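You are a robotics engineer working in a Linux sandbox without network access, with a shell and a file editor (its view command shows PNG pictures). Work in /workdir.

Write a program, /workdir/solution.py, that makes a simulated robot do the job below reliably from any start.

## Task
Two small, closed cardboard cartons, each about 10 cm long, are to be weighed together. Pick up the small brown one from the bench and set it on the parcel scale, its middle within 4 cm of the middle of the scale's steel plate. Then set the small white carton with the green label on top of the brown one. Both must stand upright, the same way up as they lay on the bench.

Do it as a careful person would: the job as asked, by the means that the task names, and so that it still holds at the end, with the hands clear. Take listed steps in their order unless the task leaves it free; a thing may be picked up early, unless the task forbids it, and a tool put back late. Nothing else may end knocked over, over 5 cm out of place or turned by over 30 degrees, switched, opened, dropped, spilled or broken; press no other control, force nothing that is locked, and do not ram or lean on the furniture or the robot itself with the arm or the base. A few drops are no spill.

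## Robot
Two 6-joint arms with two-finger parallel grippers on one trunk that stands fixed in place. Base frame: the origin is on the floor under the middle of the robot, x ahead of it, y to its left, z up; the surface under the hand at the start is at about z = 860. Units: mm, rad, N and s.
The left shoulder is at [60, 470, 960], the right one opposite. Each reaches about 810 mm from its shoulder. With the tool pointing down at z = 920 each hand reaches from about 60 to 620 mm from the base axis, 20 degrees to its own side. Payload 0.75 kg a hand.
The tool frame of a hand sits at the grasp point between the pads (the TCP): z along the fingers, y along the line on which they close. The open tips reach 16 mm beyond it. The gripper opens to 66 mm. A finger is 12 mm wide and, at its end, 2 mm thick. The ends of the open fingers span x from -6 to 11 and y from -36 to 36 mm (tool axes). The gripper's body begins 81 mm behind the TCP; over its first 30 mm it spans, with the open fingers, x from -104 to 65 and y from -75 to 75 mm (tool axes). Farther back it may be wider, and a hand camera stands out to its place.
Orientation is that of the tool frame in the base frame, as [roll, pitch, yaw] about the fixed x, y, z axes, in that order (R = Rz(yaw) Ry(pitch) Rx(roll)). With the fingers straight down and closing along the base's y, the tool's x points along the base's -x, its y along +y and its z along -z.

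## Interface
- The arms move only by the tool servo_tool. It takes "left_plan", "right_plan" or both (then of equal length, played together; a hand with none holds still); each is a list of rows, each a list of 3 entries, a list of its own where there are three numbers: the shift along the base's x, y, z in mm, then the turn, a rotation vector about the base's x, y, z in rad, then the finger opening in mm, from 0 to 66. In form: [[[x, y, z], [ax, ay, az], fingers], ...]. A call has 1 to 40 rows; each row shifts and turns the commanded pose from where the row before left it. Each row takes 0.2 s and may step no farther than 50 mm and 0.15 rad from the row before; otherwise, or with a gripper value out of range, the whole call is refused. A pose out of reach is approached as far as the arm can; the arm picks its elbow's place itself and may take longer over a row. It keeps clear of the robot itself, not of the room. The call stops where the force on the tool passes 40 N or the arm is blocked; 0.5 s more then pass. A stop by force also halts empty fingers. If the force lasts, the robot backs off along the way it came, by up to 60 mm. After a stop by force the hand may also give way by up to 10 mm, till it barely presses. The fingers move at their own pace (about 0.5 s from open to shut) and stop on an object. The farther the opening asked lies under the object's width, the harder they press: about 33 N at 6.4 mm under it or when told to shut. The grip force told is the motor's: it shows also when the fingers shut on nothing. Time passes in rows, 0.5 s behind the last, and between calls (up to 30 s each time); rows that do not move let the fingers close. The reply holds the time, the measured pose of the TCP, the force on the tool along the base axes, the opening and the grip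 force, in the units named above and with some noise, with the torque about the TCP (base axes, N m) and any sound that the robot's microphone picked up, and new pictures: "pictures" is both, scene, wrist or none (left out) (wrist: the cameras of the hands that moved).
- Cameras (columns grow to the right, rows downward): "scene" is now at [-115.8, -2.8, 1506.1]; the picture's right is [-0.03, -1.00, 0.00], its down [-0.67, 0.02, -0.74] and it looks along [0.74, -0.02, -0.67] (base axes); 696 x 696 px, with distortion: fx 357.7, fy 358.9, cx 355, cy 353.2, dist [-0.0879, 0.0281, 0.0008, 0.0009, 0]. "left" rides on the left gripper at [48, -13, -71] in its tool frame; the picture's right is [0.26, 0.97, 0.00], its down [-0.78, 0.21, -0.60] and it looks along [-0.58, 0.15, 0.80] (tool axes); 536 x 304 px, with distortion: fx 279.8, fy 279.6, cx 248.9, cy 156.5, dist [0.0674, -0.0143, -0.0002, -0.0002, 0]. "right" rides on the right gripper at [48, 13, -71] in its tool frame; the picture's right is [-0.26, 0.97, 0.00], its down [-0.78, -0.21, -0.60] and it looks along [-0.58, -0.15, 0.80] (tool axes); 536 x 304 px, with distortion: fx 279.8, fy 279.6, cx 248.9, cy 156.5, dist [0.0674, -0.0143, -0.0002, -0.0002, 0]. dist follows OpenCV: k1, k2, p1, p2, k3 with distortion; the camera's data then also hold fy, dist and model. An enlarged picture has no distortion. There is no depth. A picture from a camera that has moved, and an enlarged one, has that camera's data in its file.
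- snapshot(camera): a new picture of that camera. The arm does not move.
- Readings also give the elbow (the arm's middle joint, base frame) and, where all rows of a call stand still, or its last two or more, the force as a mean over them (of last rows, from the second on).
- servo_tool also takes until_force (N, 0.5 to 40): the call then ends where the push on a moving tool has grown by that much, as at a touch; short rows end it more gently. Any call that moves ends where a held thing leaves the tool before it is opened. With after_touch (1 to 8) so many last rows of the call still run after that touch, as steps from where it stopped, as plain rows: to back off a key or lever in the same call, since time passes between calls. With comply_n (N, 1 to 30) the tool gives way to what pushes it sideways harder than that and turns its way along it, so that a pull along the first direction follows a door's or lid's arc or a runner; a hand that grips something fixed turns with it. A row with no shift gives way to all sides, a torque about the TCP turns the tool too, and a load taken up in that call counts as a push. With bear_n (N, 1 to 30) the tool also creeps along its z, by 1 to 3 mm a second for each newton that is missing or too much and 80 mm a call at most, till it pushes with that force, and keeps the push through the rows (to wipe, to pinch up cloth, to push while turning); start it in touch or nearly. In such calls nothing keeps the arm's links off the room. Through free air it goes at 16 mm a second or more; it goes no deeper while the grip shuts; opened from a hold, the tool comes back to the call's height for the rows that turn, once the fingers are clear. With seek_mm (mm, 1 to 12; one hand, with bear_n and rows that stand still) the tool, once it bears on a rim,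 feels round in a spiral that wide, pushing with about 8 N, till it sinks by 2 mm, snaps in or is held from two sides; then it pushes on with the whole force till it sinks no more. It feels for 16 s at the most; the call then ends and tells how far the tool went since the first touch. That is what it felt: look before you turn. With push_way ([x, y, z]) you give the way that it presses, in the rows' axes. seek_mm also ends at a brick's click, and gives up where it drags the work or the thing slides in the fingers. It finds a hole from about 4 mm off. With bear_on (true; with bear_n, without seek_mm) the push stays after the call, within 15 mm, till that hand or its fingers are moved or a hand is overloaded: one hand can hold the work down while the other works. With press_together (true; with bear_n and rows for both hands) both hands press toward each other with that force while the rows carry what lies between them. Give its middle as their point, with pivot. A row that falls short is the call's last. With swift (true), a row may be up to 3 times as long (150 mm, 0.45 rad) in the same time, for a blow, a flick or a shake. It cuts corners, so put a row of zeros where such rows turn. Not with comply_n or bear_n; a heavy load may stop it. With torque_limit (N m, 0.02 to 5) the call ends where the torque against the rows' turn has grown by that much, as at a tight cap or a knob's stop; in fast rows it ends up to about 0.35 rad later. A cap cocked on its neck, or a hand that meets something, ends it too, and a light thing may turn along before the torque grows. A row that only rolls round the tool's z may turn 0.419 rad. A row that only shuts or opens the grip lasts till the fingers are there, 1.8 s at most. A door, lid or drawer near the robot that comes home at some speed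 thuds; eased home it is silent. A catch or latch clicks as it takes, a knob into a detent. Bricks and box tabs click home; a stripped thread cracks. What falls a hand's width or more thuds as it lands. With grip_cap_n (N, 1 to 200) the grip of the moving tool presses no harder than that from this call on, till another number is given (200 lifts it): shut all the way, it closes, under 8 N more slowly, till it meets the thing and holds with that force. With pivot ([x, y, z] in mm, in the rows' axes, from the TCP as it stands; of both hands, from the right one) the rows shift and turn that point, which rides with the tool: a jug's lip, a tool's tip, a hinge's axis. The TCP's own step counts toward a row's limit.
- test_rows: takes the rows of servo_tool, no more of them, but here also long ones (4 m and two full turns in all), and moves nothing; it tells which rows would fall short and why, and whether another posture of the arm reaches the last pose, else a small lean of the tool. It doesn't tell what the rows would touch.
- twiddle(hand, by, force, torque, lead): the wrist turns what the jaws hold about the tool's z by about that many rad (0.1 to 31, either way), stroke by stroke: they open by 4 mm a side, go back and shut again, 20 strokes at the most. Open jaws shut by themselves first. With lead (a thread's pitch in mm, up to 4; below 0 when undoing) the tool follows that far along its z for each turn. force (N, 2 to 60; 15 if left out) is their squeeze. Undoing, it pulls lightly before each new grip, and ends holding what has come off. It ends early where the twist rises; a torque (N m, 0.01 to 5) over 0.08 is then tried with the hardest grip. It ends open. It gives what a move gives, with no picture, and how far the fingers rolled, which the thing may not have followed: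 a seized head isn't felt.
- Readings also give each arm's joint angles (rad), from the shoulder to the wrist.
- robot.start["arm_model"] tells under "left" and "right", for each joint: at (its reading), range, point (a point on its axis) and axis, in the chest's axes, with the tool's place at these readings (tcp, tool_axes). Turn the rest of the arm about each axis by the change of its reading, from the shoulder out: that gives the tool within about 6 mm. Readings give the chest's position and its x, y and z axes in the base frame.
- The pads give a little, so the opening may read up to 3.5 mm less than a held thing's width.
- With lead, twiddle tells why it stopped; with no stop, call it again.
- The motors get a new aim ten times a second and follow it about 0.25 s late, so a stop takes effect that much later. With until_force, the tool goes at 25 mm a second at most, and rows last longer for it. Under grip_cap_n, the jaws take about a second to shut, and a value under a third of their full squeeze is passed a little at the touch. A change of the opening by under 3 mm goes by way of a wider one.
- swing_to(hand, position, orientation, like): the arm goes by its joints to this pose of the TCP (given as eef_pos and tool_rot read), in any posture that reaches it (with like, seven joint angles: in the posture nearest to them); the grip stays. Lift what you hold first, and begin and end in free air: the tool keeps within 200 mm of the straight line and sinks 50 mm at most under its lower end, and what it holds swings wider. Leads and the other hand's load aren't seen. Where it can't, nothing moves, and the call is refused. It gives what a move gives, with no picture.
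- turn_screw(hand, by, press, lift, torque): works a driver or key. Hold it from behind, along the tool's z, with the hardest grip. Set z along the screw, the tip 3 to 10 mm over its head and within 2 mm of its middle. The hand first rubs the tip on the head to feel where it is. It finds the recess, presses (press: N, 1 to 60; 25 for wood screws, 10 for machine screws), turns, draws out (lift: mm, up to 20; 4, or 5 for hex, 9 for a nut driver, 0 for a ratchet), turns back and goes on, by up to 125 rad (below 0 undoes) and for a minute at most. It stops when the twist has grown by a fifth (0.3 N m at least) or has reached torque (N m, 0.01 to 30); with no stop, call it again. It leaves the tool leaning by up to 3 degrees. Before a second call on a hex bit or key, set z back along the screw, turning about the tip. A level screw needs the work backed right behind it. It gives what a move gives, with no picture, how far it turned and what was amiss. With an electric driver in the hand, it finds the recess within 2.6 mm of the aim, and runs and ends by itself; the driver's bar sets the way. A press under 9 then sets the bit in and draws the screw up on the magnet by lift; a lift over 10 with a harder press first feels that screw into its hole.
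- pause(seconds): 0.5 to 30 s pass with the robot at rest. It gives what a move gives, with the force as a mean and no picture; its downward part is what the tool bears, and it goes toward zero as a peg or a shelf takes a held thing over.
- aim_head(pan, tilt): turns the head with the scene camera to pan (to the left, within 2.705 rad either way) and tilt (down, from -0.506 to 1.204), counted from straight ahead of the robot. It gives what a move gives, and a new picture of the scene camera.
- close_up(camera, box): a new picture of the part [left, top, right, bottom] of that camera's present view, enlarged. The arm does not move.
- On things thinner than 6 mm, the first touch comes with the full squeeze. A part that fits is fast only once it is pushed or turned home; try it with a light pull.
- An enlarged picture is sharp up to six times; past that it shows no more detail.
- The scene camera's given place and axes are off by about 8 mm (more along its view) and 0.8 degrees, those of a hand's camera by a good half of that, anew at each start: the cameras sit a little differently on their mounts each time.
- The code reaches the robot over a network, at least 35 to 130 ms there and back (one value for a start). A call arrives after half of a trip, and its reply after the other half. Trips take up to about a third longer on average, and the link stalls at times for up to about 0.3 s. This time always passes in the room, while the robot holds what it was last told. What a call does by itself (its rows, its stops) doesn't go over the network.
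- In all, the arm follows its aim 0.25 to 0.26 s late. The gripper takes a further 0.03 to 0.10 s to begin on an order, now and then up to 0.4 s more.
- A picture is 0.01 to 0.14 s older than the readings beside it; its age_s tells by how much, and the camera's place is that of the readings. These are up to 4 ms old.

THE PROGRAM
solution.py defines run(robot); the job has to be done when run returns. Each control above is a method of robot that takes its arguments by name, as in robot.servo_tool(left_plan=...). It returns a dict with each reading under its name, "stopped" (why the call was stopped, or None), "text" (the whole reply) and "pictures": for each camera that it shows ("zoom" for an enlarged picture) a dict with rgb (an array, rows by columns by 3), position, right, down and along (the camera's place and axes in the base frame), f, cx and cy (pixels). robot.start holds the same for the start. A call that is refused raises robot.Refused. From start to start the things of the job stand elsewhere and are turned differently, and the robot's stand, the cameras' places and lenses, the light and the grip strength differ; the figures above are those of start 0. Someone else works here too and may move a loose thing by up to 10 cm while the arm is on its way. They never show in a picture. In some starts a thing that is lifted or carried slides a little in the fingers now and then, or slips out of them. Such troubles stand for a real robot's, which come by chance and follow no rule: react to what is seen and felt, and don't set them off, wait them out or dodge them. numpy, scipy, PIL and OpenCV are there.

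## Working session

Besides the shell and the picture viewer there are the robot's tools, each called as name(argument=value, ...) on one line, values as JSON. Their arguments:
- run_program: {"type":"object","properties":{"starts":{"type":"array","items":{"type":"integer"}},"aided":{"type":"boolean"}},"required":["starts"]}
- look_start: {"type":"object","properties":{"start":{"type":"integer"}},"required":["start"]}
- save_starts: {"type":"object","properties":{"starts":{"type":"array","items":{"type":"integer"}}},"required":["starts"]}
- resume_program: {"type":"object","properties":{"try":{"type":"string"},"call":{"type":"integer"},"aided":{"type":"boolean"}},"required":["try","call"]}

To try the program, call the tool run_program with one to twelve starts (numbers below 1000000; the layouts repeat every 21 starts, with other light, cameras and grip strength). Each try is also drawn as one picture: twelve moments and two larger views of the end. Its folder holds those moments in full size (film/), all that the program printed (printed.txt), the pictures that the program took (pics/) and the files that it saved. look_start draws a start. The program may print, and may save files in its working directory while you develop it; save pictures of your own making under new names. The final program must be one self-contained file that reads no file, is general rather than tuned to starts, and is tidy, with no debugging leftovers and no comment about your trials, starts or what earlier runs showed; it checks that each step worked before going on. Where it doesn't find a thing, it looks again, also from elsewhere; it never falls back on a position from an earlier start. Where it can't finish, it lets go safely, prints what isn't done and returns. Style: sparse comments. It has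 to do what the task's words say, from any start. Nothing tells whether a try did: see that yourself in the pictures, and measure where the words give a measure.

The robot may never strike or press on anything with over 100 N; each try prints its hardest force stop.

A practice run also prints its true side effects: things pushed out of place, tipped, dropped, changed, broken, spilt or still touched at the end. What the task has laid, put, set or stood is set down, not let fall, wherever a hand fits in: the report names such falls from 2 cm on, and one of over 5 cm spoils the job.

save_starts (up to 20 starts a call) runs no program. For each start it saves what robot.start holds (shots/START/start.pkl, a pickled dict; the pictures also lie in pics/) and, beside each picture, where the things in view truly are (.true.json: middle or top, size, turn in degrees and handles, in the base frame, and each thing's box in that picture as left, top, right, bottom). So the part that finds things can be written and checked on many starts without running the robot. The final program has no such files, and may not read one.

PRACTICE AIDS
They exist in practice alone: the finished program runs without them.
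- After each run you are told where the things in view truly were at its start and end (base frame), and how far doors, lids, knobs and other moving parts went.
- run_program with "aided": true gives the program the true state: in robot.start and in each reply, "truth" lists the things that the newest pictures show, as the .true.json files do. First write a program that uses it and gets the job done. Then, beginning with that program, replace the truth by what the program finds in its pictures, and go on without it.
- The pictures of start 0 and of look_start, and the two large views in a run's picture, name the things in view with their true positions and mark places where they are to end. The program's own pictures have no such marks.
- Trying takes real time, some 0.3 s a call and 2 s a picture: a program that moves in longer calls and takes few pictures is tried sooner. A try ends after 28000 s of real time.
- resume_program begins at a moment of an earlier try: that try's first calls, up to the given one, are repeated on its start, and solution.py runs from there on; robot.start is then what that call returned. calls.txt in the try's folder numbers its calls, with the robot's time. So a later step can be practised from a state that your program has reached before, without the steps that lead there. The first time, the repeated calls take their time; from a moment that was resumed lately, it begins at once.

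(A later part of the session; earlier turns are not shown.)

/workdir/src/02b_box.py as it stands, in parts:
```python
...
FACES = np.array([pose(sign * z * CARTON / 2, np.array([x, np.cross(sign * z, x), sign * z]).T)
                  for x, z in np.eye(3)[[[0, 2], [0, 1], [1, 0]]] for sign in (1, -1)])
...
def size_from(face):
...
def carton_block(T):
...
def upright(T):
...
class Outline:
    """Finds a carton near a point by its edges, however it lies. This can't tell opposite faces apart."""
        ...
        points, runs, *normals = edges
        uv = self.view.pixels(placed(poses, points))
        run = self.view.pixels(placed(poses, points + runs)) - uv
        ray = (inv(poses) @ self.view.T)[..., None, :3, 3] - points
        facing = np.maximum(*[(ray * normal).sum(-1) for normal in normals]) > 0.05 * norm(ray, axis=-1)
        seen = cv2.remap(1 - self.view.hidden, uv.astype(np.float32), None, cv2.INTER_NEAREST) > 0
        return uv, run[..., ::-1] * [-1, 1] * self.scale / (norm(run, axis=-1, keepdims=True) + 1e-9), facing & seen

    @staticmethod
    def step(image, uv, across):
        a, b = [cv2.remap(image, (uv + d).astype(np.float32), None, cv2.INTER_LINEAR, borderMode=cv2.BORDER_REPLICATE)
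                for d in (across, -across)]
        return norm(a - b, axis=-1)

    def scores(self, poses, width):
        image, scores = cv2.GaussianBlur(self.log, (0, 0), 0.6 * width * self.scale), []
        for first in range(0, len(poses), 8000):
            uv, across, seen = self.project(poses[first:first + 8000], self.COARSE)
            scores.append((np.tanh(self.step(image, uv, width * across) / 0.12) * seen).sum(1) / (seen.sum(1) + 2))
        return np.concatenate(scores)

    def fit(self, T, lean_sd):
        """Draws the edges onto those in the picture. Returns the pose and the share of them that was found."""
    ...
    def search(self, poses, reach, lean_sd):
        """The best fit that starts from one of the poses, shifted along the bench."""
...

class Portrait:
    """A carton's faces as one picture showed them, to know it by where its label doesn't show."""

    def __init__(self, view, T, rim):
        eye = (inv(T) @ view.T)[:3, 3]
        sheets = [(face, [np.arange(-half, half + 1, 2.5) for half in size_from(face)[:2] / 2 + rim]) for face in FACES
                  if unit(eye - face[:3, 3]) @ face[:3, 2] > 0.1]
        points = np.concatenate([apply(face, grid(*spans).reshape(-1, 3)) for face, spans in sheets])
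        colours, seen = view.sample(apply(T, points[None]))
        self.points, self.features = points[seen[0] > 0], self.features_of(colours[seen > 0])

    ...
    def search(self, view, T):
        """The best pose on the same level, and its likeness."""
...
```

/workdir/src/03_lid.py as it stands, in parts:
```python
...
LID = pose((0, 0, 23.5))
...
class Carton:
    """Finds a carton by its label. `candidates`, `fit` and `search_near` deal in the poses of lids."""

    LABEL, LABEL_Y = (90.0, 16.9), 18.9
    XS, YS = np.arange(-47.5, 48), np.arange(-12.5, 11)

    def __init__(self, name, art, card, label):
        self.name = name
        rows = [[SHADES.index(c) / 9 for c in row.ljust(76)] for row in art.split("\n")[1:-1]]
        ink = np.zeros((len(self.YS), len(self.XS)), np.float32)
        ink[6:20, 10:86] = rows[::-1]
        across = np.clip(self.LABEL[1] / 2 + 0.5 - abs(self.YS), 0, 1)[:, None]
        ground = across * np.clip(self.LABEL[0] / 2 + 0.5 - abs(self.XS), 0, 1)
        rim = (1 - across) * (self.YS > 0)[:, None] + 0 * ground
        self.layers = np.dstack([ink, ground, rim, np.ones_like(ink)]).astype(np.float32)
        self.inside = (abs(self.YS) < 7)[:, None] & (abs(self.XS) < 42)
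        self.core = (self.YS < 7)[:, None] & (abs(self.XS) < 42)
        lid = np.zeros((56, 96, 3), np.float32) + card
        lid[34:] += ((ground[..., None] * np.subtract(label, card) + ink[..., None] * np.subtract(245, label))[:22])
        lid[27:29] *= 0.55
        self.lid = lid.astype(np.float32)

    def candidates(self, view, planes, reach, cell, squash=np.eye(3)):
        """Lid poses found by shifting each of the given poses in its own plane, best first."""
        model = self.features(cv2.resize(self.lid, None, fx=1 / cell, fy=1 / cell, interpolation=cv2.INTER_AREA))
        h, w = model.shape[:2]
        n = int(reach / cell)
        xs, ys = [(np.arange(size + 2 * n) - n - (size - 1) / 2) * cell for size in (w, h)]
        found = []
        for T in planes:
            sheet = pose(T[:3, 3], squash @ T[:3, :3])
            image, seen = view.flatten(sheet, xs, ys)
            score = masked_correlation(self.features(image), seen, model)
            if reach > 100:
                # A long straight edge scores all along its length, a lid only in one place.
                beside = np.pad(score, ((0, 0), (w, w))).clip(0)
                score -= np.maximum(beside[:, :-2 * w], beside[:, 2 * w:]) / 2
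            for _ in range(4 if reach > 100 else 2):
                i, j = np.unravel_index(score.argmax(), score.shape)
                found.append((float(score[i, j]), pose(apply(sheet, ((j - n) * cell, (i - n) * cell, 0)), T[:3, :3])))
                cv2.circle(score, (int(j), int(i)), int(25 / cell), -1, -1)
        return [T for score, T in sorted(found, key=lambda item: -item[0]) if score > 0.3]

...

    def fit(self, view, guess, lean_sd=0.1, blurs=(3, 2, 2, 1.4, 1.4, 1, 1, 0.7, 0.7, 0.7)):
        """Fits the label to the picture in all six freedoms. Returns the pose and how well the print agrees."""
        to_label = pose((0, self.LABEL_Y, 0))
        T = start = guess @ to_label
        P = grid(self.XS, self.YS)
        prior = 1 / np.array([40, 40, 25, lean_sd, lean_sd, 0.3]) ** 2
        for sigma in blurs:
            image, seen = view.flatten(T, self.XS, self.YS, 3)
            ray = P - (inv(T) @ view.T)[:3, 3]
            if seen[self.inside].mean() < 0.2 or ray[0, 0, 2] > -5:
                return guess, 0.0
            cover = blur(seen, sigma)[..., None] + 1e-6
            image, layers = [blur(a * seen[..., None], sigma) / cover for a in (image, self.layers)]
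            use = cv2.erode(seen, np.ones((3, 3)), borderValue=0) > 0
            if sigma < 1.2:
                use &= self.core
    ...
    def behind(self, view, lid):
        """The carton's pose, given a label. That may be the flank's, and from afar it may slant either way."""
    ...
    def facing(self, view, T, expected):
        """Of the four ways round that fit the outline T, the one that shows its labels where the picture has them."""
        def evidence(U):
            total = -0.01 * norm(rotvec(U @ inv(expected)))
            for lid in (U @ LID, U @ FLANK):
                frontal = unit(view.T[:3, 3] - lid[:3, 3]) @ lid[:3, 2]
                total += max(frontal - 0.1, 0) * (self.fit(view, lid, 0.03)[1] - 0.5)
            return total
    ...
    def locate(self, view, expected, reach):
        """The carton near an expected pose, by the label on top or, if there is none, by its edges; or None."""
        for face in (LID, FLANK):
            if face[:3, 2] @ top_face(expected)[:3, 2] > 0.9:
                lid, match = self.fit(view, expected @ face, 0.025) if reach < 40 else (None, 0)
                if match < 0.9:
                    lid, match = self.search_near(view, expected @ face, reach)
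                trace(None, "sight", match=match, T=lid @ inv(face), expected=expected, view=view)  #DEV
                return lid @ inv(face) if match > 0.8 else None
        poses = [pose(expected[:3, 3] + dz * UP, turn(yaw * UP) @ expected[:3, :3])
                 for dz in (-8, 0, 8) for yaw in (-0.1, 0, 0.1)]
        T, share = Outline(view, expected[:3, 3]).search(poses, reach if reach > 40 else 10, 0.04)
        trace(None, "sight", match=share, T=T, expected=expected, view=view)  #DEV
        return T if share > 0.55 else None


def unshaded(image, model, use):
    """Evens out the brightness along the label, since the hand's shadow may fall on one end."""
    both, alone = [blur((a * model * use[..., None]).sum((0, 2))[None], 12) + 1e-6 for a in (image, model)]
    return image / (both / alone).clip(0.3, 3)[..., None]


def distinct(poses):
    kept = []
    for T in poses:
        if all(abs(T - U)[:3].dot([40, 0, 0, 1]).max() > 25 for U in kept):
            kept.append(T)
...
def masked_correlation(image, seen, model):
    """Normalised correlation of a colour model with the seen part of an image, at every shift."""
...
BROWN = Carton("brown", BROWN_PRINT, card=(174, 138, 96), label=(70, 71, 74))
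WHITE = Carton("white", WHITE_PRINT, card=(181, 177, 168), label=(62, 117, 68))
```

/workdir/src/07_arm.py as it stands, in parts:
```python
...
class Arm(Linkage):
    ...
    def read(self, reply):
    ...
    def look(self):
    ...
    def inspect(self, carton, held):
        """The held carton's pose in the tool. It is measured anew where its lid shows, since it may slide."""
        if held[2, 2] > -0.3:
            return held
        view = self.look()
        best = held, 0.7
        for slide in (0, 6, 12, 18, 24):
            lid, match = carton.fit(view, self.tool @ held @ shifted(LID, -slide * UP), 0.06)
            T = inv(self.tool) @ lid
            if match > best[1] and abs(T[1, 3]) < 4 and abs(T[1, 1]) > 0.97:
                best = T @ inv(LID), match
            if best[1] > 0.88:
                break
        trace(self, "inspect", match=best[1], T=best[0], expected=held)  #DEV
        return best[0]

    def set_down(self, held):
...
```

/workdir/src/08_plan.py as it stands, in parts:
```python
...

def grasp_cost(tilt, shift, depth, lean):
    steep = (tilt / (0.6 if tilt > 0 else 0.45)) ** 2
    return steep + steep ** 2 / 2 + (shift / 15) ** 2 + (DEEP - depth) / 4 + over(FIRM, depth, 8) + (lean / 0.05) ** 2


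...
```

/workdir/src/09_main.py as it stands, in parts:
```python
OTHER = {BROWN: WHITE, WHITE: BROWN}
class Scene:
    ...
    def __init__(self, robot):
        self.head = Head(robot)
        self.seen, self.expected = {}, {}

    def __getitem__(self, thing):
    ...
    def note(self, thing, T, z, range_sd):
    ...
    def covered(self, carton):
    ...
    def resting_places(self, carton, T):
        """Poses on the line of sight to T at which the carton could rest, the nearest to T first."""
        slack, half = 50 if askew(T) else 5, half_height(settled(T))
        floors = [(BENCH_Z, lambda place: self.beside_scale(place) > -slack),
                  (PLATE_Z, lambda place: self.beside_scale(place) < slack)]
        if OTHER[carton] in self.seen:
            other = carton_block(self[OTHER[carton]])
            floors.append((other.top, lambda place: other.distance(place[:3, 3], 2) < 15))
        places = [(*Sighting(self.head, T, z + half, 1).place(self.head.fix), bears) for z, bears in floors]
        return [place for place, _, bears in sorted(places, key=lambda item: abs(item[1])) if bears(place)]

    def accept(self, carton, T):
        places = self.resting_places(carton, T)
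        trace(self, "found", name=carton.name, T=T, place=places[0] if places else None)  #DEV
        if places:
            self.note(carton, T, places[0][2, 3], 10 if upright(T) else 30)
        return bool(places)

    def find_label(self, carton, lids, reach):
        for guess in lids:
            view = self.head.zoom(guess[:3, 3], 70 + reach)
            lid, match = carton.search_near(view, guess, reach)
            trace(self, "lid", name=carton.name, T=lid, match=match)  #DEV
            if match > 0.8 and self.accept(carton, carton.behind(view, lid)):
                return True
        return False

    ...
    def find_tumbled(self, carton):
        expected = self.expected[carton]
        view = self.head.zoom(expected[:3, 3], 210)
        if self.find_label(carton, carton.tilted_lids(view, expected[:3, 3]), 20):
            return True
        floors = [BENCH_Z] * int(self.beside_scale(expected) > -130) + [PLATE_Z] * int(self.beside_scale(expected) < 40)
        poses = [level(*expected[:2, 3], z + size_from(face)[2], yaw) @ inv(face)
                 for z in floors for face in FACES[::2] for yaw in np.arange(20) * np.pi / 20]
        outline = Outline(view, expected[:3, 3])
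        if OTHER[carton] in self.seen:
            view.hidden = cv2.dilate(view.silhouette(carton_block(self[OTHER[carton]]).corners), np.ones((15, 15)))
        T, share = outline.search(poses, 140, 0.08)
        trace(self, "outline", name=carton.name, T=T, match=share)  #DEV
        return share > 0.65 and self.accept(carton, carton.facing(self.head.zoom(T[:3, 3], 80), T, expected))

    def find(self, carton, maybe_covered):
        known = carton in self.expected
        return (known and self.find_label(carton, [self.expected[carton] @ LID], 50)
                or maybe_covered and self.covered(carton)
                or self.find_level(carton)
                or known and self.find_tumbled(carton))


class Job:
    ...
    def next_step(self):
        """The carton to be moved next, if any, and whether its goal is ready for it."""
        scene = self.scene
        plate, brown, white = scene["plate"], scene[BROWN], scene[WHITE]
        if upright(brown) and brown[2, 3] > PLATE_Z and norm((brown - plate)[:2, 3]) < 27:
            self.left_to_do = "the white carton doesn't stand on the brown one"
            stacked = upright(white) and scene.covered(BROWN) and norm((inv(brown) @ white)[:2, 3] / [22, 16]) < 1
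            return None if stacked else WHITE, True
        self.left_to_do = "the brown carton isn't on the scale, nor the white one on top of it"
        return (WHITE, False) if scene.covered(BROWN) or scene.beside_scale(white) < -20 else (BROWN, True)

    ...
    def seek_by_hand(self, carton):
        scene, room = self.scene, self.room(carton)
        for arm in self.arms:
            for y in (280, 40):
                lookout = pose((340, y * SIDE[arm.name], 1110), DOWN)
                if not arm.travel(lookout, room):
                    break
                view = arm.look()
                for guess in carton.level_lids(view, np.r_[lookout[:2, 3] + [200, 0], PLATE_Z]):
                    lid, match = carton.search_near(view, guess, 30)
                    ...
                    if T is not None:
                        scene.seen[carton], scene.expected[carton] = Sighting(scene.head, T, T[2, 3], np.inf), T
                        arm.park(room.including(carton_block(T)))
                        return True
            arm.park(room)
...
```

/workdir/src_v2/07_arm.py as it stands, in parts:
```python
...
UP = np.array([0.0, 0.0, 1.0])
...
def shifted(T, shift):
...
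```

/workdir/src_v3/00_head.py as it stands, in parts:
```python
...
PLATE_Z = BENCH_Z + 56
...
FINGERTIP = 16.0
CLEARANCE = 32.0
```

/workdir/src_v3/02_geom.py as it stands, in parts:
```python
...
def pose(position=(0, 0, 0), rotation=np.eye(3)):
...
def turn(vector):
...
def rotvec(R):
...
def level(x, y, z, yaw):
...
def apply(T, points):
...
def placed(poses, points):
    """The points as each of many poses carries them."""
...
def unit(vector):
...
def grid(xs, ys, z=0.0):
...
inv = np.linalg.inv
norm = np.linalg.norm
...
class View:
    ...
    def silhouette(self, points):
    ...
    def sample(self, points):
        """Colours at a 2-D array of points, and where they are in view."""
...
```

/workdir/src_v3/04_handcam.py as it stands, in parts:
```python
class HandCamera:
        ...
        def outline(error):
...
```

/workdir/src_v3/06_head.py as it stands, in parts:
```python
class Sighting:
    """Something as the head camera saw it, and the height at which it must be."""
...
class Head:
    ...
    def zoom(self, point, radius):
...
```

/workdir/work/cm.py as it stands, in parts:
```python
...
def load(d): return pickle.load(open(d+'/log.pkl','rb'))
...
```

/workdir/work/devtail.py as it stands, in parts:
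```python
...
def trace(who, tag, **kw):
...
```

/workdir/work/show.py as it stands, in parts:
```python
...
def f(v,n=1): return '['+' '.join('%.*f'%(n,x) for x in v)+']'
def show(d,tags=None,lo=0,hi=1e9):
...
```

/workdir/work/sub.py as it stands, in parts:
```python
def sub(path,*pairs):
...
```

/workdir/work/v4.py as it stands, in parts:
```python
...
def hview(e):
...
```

```bash
cd /workdir && cat > /tmp/e.py <<'EOF'
import sys; sys.path.insert(0,'work')
from sub import sub
s=open('src/02b_box.py').read()
s=s[:s.index('\n\nclass Portrait')]+'''

def features(colours):
    """Colours in a form that stresses hue over brightness."""
    log = np.log(colours + 20)
    return 2 * log - 1.2 * log.mean(-1, keepdims=True)


class Portrait:
    """Points on a carton and their colours, to know it by in a picture."""

    def __init__(self, points, colours):
        self.points, self.features = points.reshape(-1, 3), features(colours.reshape(-1, 3))

    @classmethod
    def taken(cls, view, T):
        eye = (inv(T) @ view.T)[:3, 3]
        sheets = [apply(face, grid(*[np.arange(-half, half + 1, 2.5) for half in size_from(face)[:2] / 2 + 2.5]))
                  for face in FACES if unit(eye - face[:3, 3]) @ face[:3, 2] > 0.1]
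        points = np.concatenate([sheet.reshape(-1, 3) for sheet in sheets])
        colours, seen = view.sample(apply(T, points[None]))
        return cls(points[seen[0] > 0], colours[seen > 0])

    def likeness(self, view, poses):
        colours, seen = view.sample(placed(poses, self.points))
        seen, count = seen[..., None], seen.sum(1)
        a, b = [(c - (c * seen).sum(1, keepdims=True) / (count[:, None, None] + 1e-6)) * seen
                for c in (self.features, features(colours))]
        return 2 * (a * b).sum((1, 2)) / ((a * a + b * b).sum((1, 2)) + 1e-6) * np.minimum(count / 250, 1)

    def ranked(self, view, poses):
        """Pairs of a pose and how well the picture agrees there, best first."""
        scores = np.concatenate([self.likeness(view, part) for part in np.array_split(poses, len(poses) // 200 + 1)])
        return [(poses[i], scores[i]) for i in np.argsort(-scores)]
'''
open('src/02b_box.py','w').write(s)
sub('src/03_lid.py',
("""    XS, YS = np.arange(-47.5, 48), np.arange(-12.5, 11)
""","""    XS, YS = np.arange(-47.5, 48), np.arange(-12.5, 11)
    # How far a fit may stray from its guess, in shifts and turns along the label's axes.
    LOOSE, STEADY, GRIPPED = (40, 40, 25, 0.1, 0.1, 0.3), (40, 40, 25, 0.025, 0.025, 0.3), (8, 0.5, 8, 0.01, 0.06, 0.01)
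"""),
("""        self.lid = lid.astype(np.float32)
""","""        self.lid = lid.astype(np.float32)
        self.portrait = Portrait(apply(LID, grid(np.arange(-47, 48, 2), np.arange(-27, 28, 2))), self.shrunk(2))

    def shrunk(self, cell):
        return cv2.resize(self.lid, None, fx=1 / cell, fy=1 / cell, interpolation=cv2.INTER_AREA)
"""),
("""        model = self.features(cv2.resize(self.lid, None, fx=1 / cell, fy=1 / cell, interpolation=cv2.INTER_AREA))
""","""        model = features(cv2.GaussianBlur(self.shrunk(cell), (0, 0), 0.8))
"""),
("masked_correlation(self.features(image), seen, model)","masked_correlation(features(cv2.GaussianBlur(image, (0, 0), 0.8)), seen, model)"),
("""    @staticmethod
    def features(image):
        log = np.log(cv2.GaussianBlur(image, (0, 0), 0.8) + 20)
        return 2 * log - 1.2 * log.mean(2, keepdims=True)

""",""),
("""    def fit(self, view, guess, lean_sd=0.1, blurs=(3, 2, 2, 1.4, 1.4, 1, 1, 0.7, 0.7, 0.7)):
        \"\"\"Fits the label to the picture in all six freedoms. Returns the pose and how well the print agrees.\"\"\"
""","""    def fit(self, view, guess, freedom=LOOSE):
        \"\"\"Fits the label to the picture. Returns the pose and how well the print agrees.\"\"\"
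"""),
("""        prior = 1 / np.array([40, 40, 25, lean_sd, lean_sd, 0.3]) ** 2
        for sigma in blurs:
""","""        prior = 1 / np.square(freedom)
        for sigma in (3, 2, 2, 1.4, 1.4, 1, 1, 0.7, 0.7, 0.7):
"""),
("self.fit(view, lid, 0.03)[1]","self.fit(view, lid, self.STEADY)[1]"),
("self.fit(view, expected @ face, 0.025)","self.fit(view, expected @ face, self.STEADY)"),
("""        return T if share > 0.55 else None
""","""        return T if share > 0.55 else None

    def in_fingers(self, view, expected):
        \"\"\"A held carton, which may have slid and pivoted between the pads; None if its label doesn't show.\"\"\"
        best = self.fit(view, expected @ LID, self.GRIPPED)
        if best[1] < 0.9:
            slides = product(np.arange(-12, 13, 3), np.arange(-34, 5, 2), np.arange(-0.5, 0.51, 0.1))
            poses = expected @ np.array([pose((x, 0, z), turn([0, pivot, 0])) for x, z, pivot in slides])
            fits = [self.fit(view, T @ LID, self.GRIPPED) for T, _ in self.portrait.ranked(view, poses)[:8]]
            best = max(fits + [best], key=lambda item: item[1])
        self.match = best[1]  #DEV
        return best[0] @ inv(LID) if best[1] > 0.8 else None
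"""))
sub('src/07_arm.py',
("""        view = self.look()
        best = held, 0.7
        for slide in (0, 6, 12, 18, 24):
            lid, match = carton.fit(view, self.tool @ held @ shifted(LID, -slide * UP), 0.06)
            T = inv(self.tool) @ lid
            if match > best[1] and abs(T[1, 3]) < 4 and abs(T[1, 1]) > 0.97:
                best = T @ inv(LID), match
            if best[1] > 0.88:
                break
        trace(self, "inspect", match=best[1], T=best[0], expected=held)  #DEV
        return best[0]
""","""        T = carton.in_fingers(self.look(), self.tool @ held)
        trace(self, "inspect", match=carton.match, T=held if T is None else inv(self.tool) @ T, expected=held)  #DEV
        return held if T is None else inv(self.tool) @ T
"""))
sub('src/00_head.py',("CLEARANCE = 32.0","CLEARANCE = 44.0"))
sub('src/08_plan.py',("(shift / 15) ** 2","(shift / 6) ** 2"),
("""def grasp_cost(tilt, shift, depth, lean):
""","""def grasp_cost(tilt, shift, depth, lean):
    \"\"\"Upright, deep and central grasps are best; a carton held off its middle pivots when it slides.\"\"\"
"""))
sub('src/09_main.py',
("""        self.seen, self.expected = {}, {}
""","""        self.seen, self.expected, self.portraits = {}, {}, {}
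        self.in_doubt = False
"""),
("""    def accept(self, carton, T):
""","""    def accept(self, carton, view, T):
"""),
("""        if places:
            self.note(""","""        if places:
            self.portraits[carton] = Portrait.taken(view, places[0])
            self.note("""),
("self.accept(carton, carton.behind(view, lid))","self.accept(carton, view, carton.behind(view, lid))"),
("""        if OTHER[carton] in self.seen:
            view.hidden = cv2.dilate(view.silhouette(carton_block(self[OTHER[carton]]).corners), np.ones((15, 15)))
        T, share = outline.search(poses, 140, 0.08)
""","""        T, share = Outline(self.without_other(carton, view), expected[:3, 3]).search(poses, 140, 0.08)
"""),
("""        outline = Outline(view, expected[:3, 3])
""",""),
("""        return share > 0.65 and self.accept(carton, carton.facing(self.head.zoom(T[:3, 3], 80), T, expected))
""","""        if share < 0.65:
            return False
        view = self.head.zoom(T[:3, 3], 80)
        return self.accept(carton, view, carton.facing(view, T, expected))

    def without_other(self, carton, view):
        if OTHER[carton] in self.seen:
            view.hidden = cv2.dilate(view.silhouette(carton_block(self[OTHER[carton]]).corners), np.ones((11, 11)))
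        return view

    def find_covered(self, carton):
        \"\"\"Knows a carton that lies under the other one by its sides.\"\"\"
        if not self.covered(carton):
            return False
        T = self[carton]
        view = self.without_other(carton, self.head.zoom(T[:3, 3], 120))
        for steps in (np.arange(-40, 41, 4), np.arange(-3, 4)):
            poses = T @ np.array([level(x, y, 0, yaw) for x, y, yaw in product(steps, steps, steps[::2] / 80)])
            T, likeness = self.portraits[carton].ranked(view, poses)[0]
        trace(self, "found", name=carton.name + " covered", T=T, match=likeness)  #DEV
        self.in_doubt = likeness < 0.55
        if not self.in_doubt:
            self.note(carton, T, T[2, 3], np.inf)
        return True
"""),
("or maybe_covered and self.covered(carton)","or maybe_covered and self.find_covered(carton)"),
("""        if upright(brown) and brown[2, 3] > PLATE_Z and norm((brown - plate)[:2, 3]) < 27:
""","""        on_plate = upright(brown) and brown[2, 3] > PLATE_Z and norm((brown - plate)[:2, 3]) < 27
        if on_plate and not (scene.covered(BROWN) and scene.in_doubt):
"""),
("""Sighting(scene.head, T, T[2, 3], np.inf), T
""","""Sighting(scene.head, T, T[2, 3], np.inf), T
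                        scene.portraits[carton] = Portrait.taken(view, T)
"""))
EOF
python /tmp/e.py && cat > work/v8.py <<'EOF'
import sys,time; sys.path.insert(0,'work')
from v4 import *
D=pickle.load(open('work/held.pkl','rb'))
def one(seq):
    held=seq[0]['expected']; s=''; 
    v=hview(seq[0]); 
    c=v.sample(apply(held,[[[49*np.sign((inv(held)@v.T)[0,3]),0,15] if seq[0]['grasp'][0]>.4 else [0,-10,22]]]))[0][0,0]
    c=BROWN if c[2]/c[0]<.62 else WHITE
    for e in seq:
        T=c.in_fingers(hview(e),held)
        if T is None: s+=' -(%.2f)'%c.match; continue
        Dl=inv(held)@T; held=T
        s+=' %.2f'%c.match+('' if norm(Dl[:3,3])<3 else f(Dl[:3,3],0)+'p%.0f'%np.degrees(rotvec(Dl)[1]))
    return '%s %s t%.0f'%(seq[0]['run'],c.name[0],np.degrees(seq[0]['grasp'][0]))+s
if __name__=='__main__':
    from multiprocessing import Pool
    cv2.setNumThreads(1)
    G=[]
    for e in D:
        if e['k']==0: G.append([])
        G[-1].append(e)
    G=[g for g in G if abs(g[0]['expected'][1,1])>.9 and g[0]['expected'][2,2]<-.3 and g[0]['run']>'016']
    with Pool(2) as p:
        for s in p.map(one,G):
            if '[' in s or '-(' in s: print(s)
EOF
time python work/v8.py
```

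```text
016/11 b t40 0.83[5 -0 1]p-0 0.88[-6 0 0]p0 0.84 0.87[-4 0 0]p0
016/11 w t45 -(0.00) -(0.00) -(0.00) -(0.00)
016/13 b t25 0.99 0.96[0 0 -6]p-1 0.98
016/13 w t30 0.94 0.94 0.97[1 0 -7]p-2 0.97 0.97
016/14 w t15 0.96 0.96 0.98[3 0 -31]p-3 0.99
016/14 w t30 0.93 0.93 0.93 0.93[-0 -0 -5]p-0
016/16 b t40 -(0.00) -(0.00) -(0.00) -(0.00)
016/16 w t55 -(0.00) -(0.00) -(0.00) -(0.00) -(0.00)
016/18 w t45 -(0.00) -(0.00) -(0.00) -(0.00)
017/1 b t40 -(0.67) -(0.73) -(0.69) -(0.59)
017/1 w t50 -(0.00) -(0.00) -(0.00) -(0.00)
017/1 w t40 -(0.77) -(0.76) -(0.77) -(0.76)
017/17 b t-5 0.98 0.98[-2 -0 -4]p1 0.98[-2 -0 -6]p3 0.99
017/17 b t20 0.96 0.97[-1 0 -4]p0 0.98 0.99
017/19 b t0 0.99 0.99[0 0 -29]p0 0.98
017/19 w t15 0.99 0.99[-0 0 -4]p-1 0.99
017/19 w t30 0.97 0.97[1 0 -23]p-0
017/2 b t35 0.86 0.88 0.93[1 -1 -6]p1 0.93
017/2 w t50 -(0.00) -(0.00) -(0.00) -(0.00)
017/2 w t35 0.90[4 -0 -1]p-1 -(0.00) -(0.00) -(0.63)
017/20 b t45 -(0.00) -(0.00) -(0.00) -(0.00)
017/20 w t20 0.99 0.98 0.98[-0 -0 -6]p1 0.97 0.91[-1 -0 -4]p1
017/20 w t40 0.88 0.87 0.93[-0 -0 -5]p-0 0.93
017/3 b t40 -(0.00)
017/3 b t40 -(0.00)
017/3 b t30 0.90 0.97[-1 0 -27]p-0 0.97 0.98
017/3 w t45 -(0.00) -(0.00) -(0.00) -(0.00)
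017/3 w t30 0.85 0.96[0 -0 -29]p-0 0.96 0.96
017/5 b t15 0.99 0.99[0 -0 -6]p-6 0.99 0.98 0.99
017/5 b t20 0.98 0.98[-0 0 -4]p3 0.97 0.97 0.98 0.98
017/5 w t20 0.95 0.98 0.98 0.98 0.99[1 0 -5]p1
017/5 w t20 0.93 0.92 0.96 0.97 0.97[-1 0 -3]p0 0.97
017/6 b t35 0.92 0.97[0 0 -8]p-2 0.97 0.98
017/6 w t45 -(0.00) -(0.71) 0.89[1 0 -13]p-6 0.88
017/6 w t35 0.86 0.86[-1 0 -5]p-3 0.85 0.84
017/9 b t0 0.98 0.99[0 -0 -6]p2
017/9 b t35 0.81 0.81 0.90[-1 0 -5]p2 0.91
real	1m54.439s
user	3m0.241s
sys	0m19.458s
```

```bash
cd /workdir && ls && wc -l src/*
```

```text
pics
runs
shots
solution.py
src
src_v1
src_v2
src_v3
start0
work
   29 src/00_head.py
   34 src/01_print.py
  111 src/02_geom.py
  162 src/02b_box.py
  201 src/03_lid.py
   83 src/04_handcam.py
   59 src/05_plate.py
  133 src/06_head.py
  317 src/07_arm.py
  124 src/08_plan.py
  365 src/09_main.py
 1618 total
```

```bash
cd /workdir && cat src/00_head.py src/01_print.py src/02_geom.py src/02b_box.py
```

```text
"""Stacks the brown and the white carton on the parcel scale.

The head camera finds the scale and the cartons; a hand camera steers each grasp. Where no single arm
reaches both a carton and its goal, one arm sets it on the bench for the other. The bench is surveyed after
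every move, so a carton that was moved, slipped out or fell over is found and taken up again.
Units are mm and rad; poses are 4x4 matrices.
"""
from collections import namedtuple
from contextlib import suppress
from copy import copy
from itertools import islice, product

import cv2
import numpy as np
from scipy.ndimage import distance_transform_edt
from scipy.optimize import least_squares
from scipy.spatial.transform import Rotation

CARTON = np.array([100.0, 60.0, 45.0])
BENCH_Z = 860.0
PLATE = np.array([290.0, 270.0])
PLATE_Z = BENCH_Z + 56
PLATE_RIM = 10.0
PANEL = np.array([290.0, 65.0, 45.0])
SIDE = {"left": 1, "right": -1}
OPEN = 66.0
FINGERTIP = 16.0
CLEARANCE = 44.0

# The print on each lid's label, one character per square millimetre.
SHADES = " .:-=+*#%@"
BROWN_PRINT = """
..                                                                 .........
..                                                                    .. ...
..  :-.  .-. -----.     :----:.-::-----------=::-..--. .-: .:-=-.. .:-=-:. .
   .%@=  :@+.%@%%%%-   .#@%%%*:%*=%%@@%%%%%@%%++%-=@%: =%=.=%%%%*:.-#%%%#-.
   =%#*  :@+.%*..-%*   .##....:@*..:%*....+@=..+@-=@@+.=%=-%#-:+%+.*@=:=*-.
  .#*=%: :@+.%*. :%*   .##. . :@*  :%*    +@-  +@-=@#%-=%=*@-  .-:.+@*-::. .
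  :@=.%= :@+.%%##%#:   .#@###+:@*  :%*    +@-  +@-=%=#*=%=*%:.-+*=.:*%@%*-.
 .+@#*%#.:@+.%#=*@=    .#%===-:@*  .%*    +@-  +@-=%-+%*%=*%-.=#%#:..:=*@*.
 .%%++*%::@+.%* .##.   .##    :@*  .%*    +@-  +%-=%::#@@-=@*:.:##-++:.-%#.
 -@=  .%+:@+.%*  -@+   .##    :%*  :%*    +@-  +%-=%: =@@-.*%##%%+:+%%#%%=.
 -+.   ==.+:.+-   ==    ==    .+-  .+-    -+.  -+::+. .++: .-++=-. .-+*+-.
                                                                     ...


"""
WHITE_PRINT = """
         .
      :=+*+=.   :-------:.:=-.   :-:  .:=++=:     .-++=-.   .--===--:.
     :*%%%%%#- .#@@@@@@@+:*@@+.  =%*..+%@@@@%+   -#@@@@@*:  -%@@@@@%*-.
    .+%#+-=#%*..#@*=====-.*@@%-  =@*.:%@+--*@%: :#@#=-=%@#. -%%#++*#%*-.
    .+%*: .:=- .#%=      .*@@@*. =@*.-%%:  .==. +@#:   :%@= -%*-..:+#*-.
    .+%%+-..   .#%=      .*@#%%-.=@*.-%@*-.    .#@+     *@* -@*-..:+%*-.
     -*%%%#*-. .#@#*****:.*@++@#:=@*..+@@@%*=. :%@=     +@#.=@%*++*%%*:
      :=*#%%%+ .#@%%%%%#-.*@+-#%=+@*. .-*#%@@#::%@-     =@#.=@@@@@@%*:.
        .:-*%%:.#%+..... .*%+.=%#*@*.    .:+%@+.#@=     +@#.-@%*+*%#=.
    .-=:   -#%-.#%=      .*%+..*@%@*.:=-   .*@*.*@#.   .#@+ -@%-.-*%*-.
    :*%*-::+%%:.#%+::::::.*%+  -%@@*.+@%-..-#@+ -%@+:.:*@%: -@%-..=##+:
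    .=#%%#%%%*..#%%%%%%%#-*%+  .*@@*.:#@@%%%@#:  =%@%%%@%-  -@%:..:*%#=.
     .-+###*=:  =*******+:=+-   :++=  :+##%#+:    :+###+:   :*+.  .-++-.
       .....                             ...         .
"""


class Failure(Exception):
    pass


def pose(position=(0, 0, 0), rotation=np.eye(3)):
    T = np.eye(4)
    T[:3, :3], T[:3, 3] = rotation, position
    return T


def turn(vector):
    return Rotation.from_rotvec(vector).as_matrix()


def rotvec(R):
    return Rotation.from_matrix(R[:3, :3]).as_rotvec()


def level(x, y, z, yaw):
    return pose((x, y, z), turn([0, 0, yaw]))


def yaw_of(T):
    return np.arctan2(T[1, 0], T[0, 0])


def lean_of(T):
    return np.arccos(np.clip(T[2, 2], -1, 1))


def apply(T, points):
    return np.asarray(points, float) @ T[:3, :3].T + T[:3, 3]


def placed(poses, points):
    """The points as each of many poses carries them."""
    return points @ np.swapaxes(poses[..., :3, :3], -1, -2) + poses[..., None, :3, 3]


def shifted(T, shift):
    T = T.copy()
    T[..., :3, 3] += shift
    return T


def unit(vector):
    return vector / norm(vector)


def over(value, limit, scale):
    """A cost that grows as the value passes the limit."""
    return (np.maximum(value - limit, 0) / scale) ** 2


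def grid(xs, ys, z=0.0):
    X, Y = np.meshgrid(xs, ys)
    return np.stack([X, Y, np.full_like(X, z, dtype=float)], -1)


def blur(image, sigma):
    return cv2.GaussianBlur(image.astype(np.float32), (0, 0), sigma, borderType=cv2.BORDER_CONSTANT)


inv = np.linalg.inv
norm = np.linalg.norm
UP = np.array([0.0, 0.0, 1.0])
HALF_TURN = level(0, 0, 0, np.pi)
YAWS = np.arange(24) * np.pi / 12


class View:
    """A picture with its camera; `hidden` marks pixels that are not to be used."""

    def __init__(self, picture, T=None):
        self.rgb = np.asarray(picture["rgb"], np.float32)
        axes = np.array([picture["right"], picture["down"], picture["along"]]).T
        self.T = pose(picture["position"], turn(rotvec(axes))) if T is None else T
        self.f = np.array([picture["f"], picture.get("fy", picture["f"])])
        self.centre = np.array([picture["cx"], picture["cy"]])
        self.dist = picture.get("dist", np.zeros(5))
        self.hidden = np.zeros(self.rgb.shape[:2], np.uint8)

    def pixels(self, points):
        q = apply(inv(self.T), points)
        x, y = np.moveaxis(np.clip(q[..., :2] / np.maximum(q[..., 2:], 1e-3), -1.6, 1.6), -1, 0)
        k1, k2, p1, p2, k3 = self.dist
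        r = x * x + y * y
        radial = 1 + r * (k1 + r * (k2 + r * k3))
        return self.centre + self.f * np.stack([x * radial + 2 * p1 * x * y + p2 * (r + 2 * x * x),
                                                y * radial + 2 * p2 * x * y + p1 * (r + 2 * y * y)], -1)

    def silhouette(self, points):
        hull = cv2.convexHull(self.pixels(points).round().astype(np.int32))
        return cv2.fillConvexPoly(np.zeros_like(self.hidden), hull, 1)

    def sample(self, points):
        """Colours at a 2-D array of points, and where they are in view."""
        uv = self.pixels(points).astype(np.float32)
        colours = cv2.remap(self.rgb, uv, None, cv2.INTER_LINEAR, borderMode=cv2.BORDER_REPLICATE)
        return colours, cv2.remap(1 - self.hidden, uv, None, cv2.INTER_NEAREST).astype(np.float32)

    def flatten(self, T, xs, ys, fine=2):
        """The plane z = 0 of T as a picture, averaged over the cells around xs, ys."""
        step = xs[1] - xs[0]
        sub = ((np.arange(fine) + 0.5) / fine - 0.5) * step
        colours, seen = self.sample(apply(T, grid((xs[:, None] + sub).ravel(), (ys[:, None] + sub).ravel())))
        size = (len(xs), len(ys))
        return (cv2.resize(colours, size, interpolation=cv2.INTER_AREA),
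                (cv2.resize(seen, size, interpolation=cv2.INTER_AREA) > 0.99).astype(np.float32))


class Block:
    """A box, given by the pose of its top and its size."""

    def __init__(self, top, size):
        self.half = np.asarray(size) / 2
        self.T = top @ pose((0, 0, -self.half[2]))
        self.corners = apply(self.T, self.half * np.array(list(product((-1, 1), repeat=3))))
        self.top = self.corners[:, 2].max()

    def distance(self, points, axes=3):
        q = (abs(apply(inv(self.T), points)) - self.half)[..., :axes]
        return norm(q.clip(0), axis=-1) + q.max(-1).clip(None, 0)


# A carton's pose is that of its middle: x along it, z through the lid, the lid's label towards +y.
# A face's frame has x along its longer side and z outwards; the lid comes first.
FACES = np.array([pose(sign * z * CARTON / 2, np.array([x, np.cross(sign * z, x), sign * z]).T)
                  for x, z in np.eye(3)[[[0, 2], [0, 1], [1, 0]]] for sign in (1, -1)])
ASKEW = 0.17


def top_face(T):
    return FACES[((T @ FACES)[:, 2, 2] + 0.25 * np.eye(6)[0]).argmax()]


def size_from(face):
    return CARTON @ abs(face[:3, :3])


def carton_block(T):
    return Block(T @ top_face(T), size_from(top_face(T)))


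def half_height(T):
    return abs(T[2, :3]) @ CARTON / 2


def lid_up(T):
    return top_face(T)[2, 2] == 1


def askew(T):
    return lean_of(T @ top_face(T)) > ASKEW


def upright(T):
    return lean_of(T) < ASKEW


def levelled(T):
    face = top_face(T)
    return pose(T[:3, 3], turn([0, 0, yaw_of(T @ face)]) @ face[:3, :3].T)


def settled(T):
    return T if askew(T) else levelled(T)


def box_edges(count):
    """Points on the twelve edges of a carton, the direction of their edge, and the normals of its two faces."""
    axes = np.eye(3)
    rows = [((s * axes[k] + a + b) * (CARTON / 2 - rounding), axes[k], a, b)
            for k, rounding in enumerate((0.7, 0.7, 2.4))
            for a, b in product((axes[k - 1], -axes[k - 1]), (axes[k - 2], -axes[k - 2]))
            for s in np.linspace(-0.78, 0.78, count)]
    return np.array(rows).transpose(1, 0, 2)


class Outline:
    """Finds a carton near a point by its edges, however it lies. This can't tell opposite faces apart."""

    COARSE, FINE = box_edges(3), box_edges(10)

    def __init__(self, view, point):
        self.view = view
        self.scale = view.f[0] / norm(point - view.T[:3, 3])
        self.log = np.log(view.rgb + 25)

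    def project(self, poses, edges):
        """The edges' points in the picture, one millimetre across them, and whether they can be seen."""
        points, runs, *normals = edges
        uv = self.view.pixels(placed(poses, points))
        run = self.view.pixels(placed(poses, points + runs)) - uv
        ray = (inv(poses) @ self.view.T)[..., None, :3, 3] - points
        facing = np.maximum(*[(ray * normal).sum(-1) for normal in normals]) > 0.05 * norm(ray, axis=-1)
        seen = cv2.remap(1 - self.view.hidden, uv.astype(np.float32), None, cv2.INTER_NEAREST) > 0
        return uv, run[..., ::-1] * [-1, 1] * self.scale / (norm(run, axis=-1, keepdims=True) + 1e-9), facing & seen

    @staticmethod
    def step(image, uv, across):
        a, b = [cv2.remap(image, (uv + d).astype(np.float32), None, cv2.INTER_LINEAR, borderMode=cv2.BORDER_REPLICATE)
                for d in (across, -across)]
        return norm(a - b, axis=-1)

    def scores(self, poses, width):
        image, scores = cv2.GaussianBlur(self.log, (0, 0), 0.6 * width * self.scale), []
        for first in range(0, len(poses), 8000):
            uv, across, seen = self.project(poses[first:first + 8000], self.COARSE)
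            scores.append((np.tanh(self.step(image, uv, width * across) / 0.12) * seen).sum(1) / (seen.sum(1) + 2))
        return np.concatenate(scores)

    def fit(self, T, lean_sd):
        """Draws the edges onto those in the picture. Returns the pose and the share of them that was found."""
        image, off = cv2.GaussianBlur(self.log, (0, 0), 0.4 * self.scale), np.zeros(6)
        prior = 1 / np.array([20, 20, 20, lean_sd, lean_sd, 0.3]) ** 2

        def moved(e):
            return pose(T[:3, 3] + e[:3], turn(e[3:]) @ T[:3, :3])

        for span in (8, 6, 4, 3, 2.5, 2.5):
            uv, across, seen = self.project(np.array([moved(off + d) for d in np.eye(7, 6, -1) * 1e-3]), self.FINE)
            J = ((uv[1:] - uv[0]) * across[0]).sum(-1).T / self.scale ** 2 / 1e-3
            s = np.arange(-span, span + 0.1, 0.25)
            step = self.step(image, uv[0, :, None] + s[:, None] * across[0, :, None], across[0, :, None])
            share = (step - 0.6 * step.max(1, keepdims=True)).clip(0) * (abs(s - s[step.argmax(1), None]) < 2) + 1e-9
            miss, found = share @ s / share.sum(1), seen[0] & (step.max(1) > 0.06)
            weight = found / (1 + (2 * miss / span) ** 2) ** 2 / 4
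            off += np.linalg.solve(J.T @ (J * weight[:, None]) + np.diag(prior), J.T @ (weight * miss) - prior * off)
        return moved(off), (found & (abs(miss) < 1.7)).sum() / max(seen[0].sum(), 30)

    def search(self, poses, reach, lean_sd):
        """The best fit that starts from one of the poses, shifted along the bench."""
        shifts = grid(*[np.arange(-reach, reach + 1, 5)] * 2).reshape(-1, 3)
        poses = np.concatenate([shifted(np.tile(T, (len(shifts), 1, 1)), shifts) for T in poses])
        best = poses[np.argsort(-self.scores(poses, 3))[:25]]
        return max((self.fit(T, lean_sd) for T in best), key=lambda item: item[1])


def features(colours):
    """Colours in a form that stresses hue over brightness."""
    log = np.log(colours + 20)
    return 2 * log - 1.2 * log.mean(-1, keepdims=True)


class Portrait:
    """Points on a carton and their colours, to know it by in a picture."""

    def __init__(self, points, colours):
        self.points, self.features = points.reshape(-1, 3), features(colours.reshape(-1, 3))

    @classmethod
    def taken(cls, view, T):
        eye = (inv(T) @ view.T)[:3, 3]
        sheets = [apply(face, grid(*[np.arange(-half, half + 1, 2.5) for half in size_from(face)[:2] / 2 + 2.5]))
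                  for face in FACES if unit(eye - face[:3, 3]) @ face[:3, 2] > 0.1]
        points = np.concatenate([sheet.reshape(-1, 3) for sheet in sheets])
        colours, seen = view.sample(apply(T, points[None]))
        return cls(points[seen[0] > 0], colours[seen > 0])

    def likeness(self, view, poses):
        colours, seen = view.sample(placed(poses, self.points))
        seen, count = seen[..., None], seen.sum(1)
        a, b = [(c - (c * seen).sum(1, keepdims=True) / (count[:, None, None] + 1e-6)) * seen
                for c in (self.features, features(colours))]
        return 2 * (a * b).sum((1, 2)) / ((a * a + b * b).sum((1, 2)) + 1e-6) * np.minimum(count / 250, 1)

    def ranked(self, view, poses):
        """Pairs of a pose and how well the picture agrees there, best first."""
        scores = np.concatenate([self.likeness(view, part) for part in np.array_split(poses, len(poses) // 200 + 1)])
        return [(poses[i], scores[i]) for i in np.argsort(-scores)]
```

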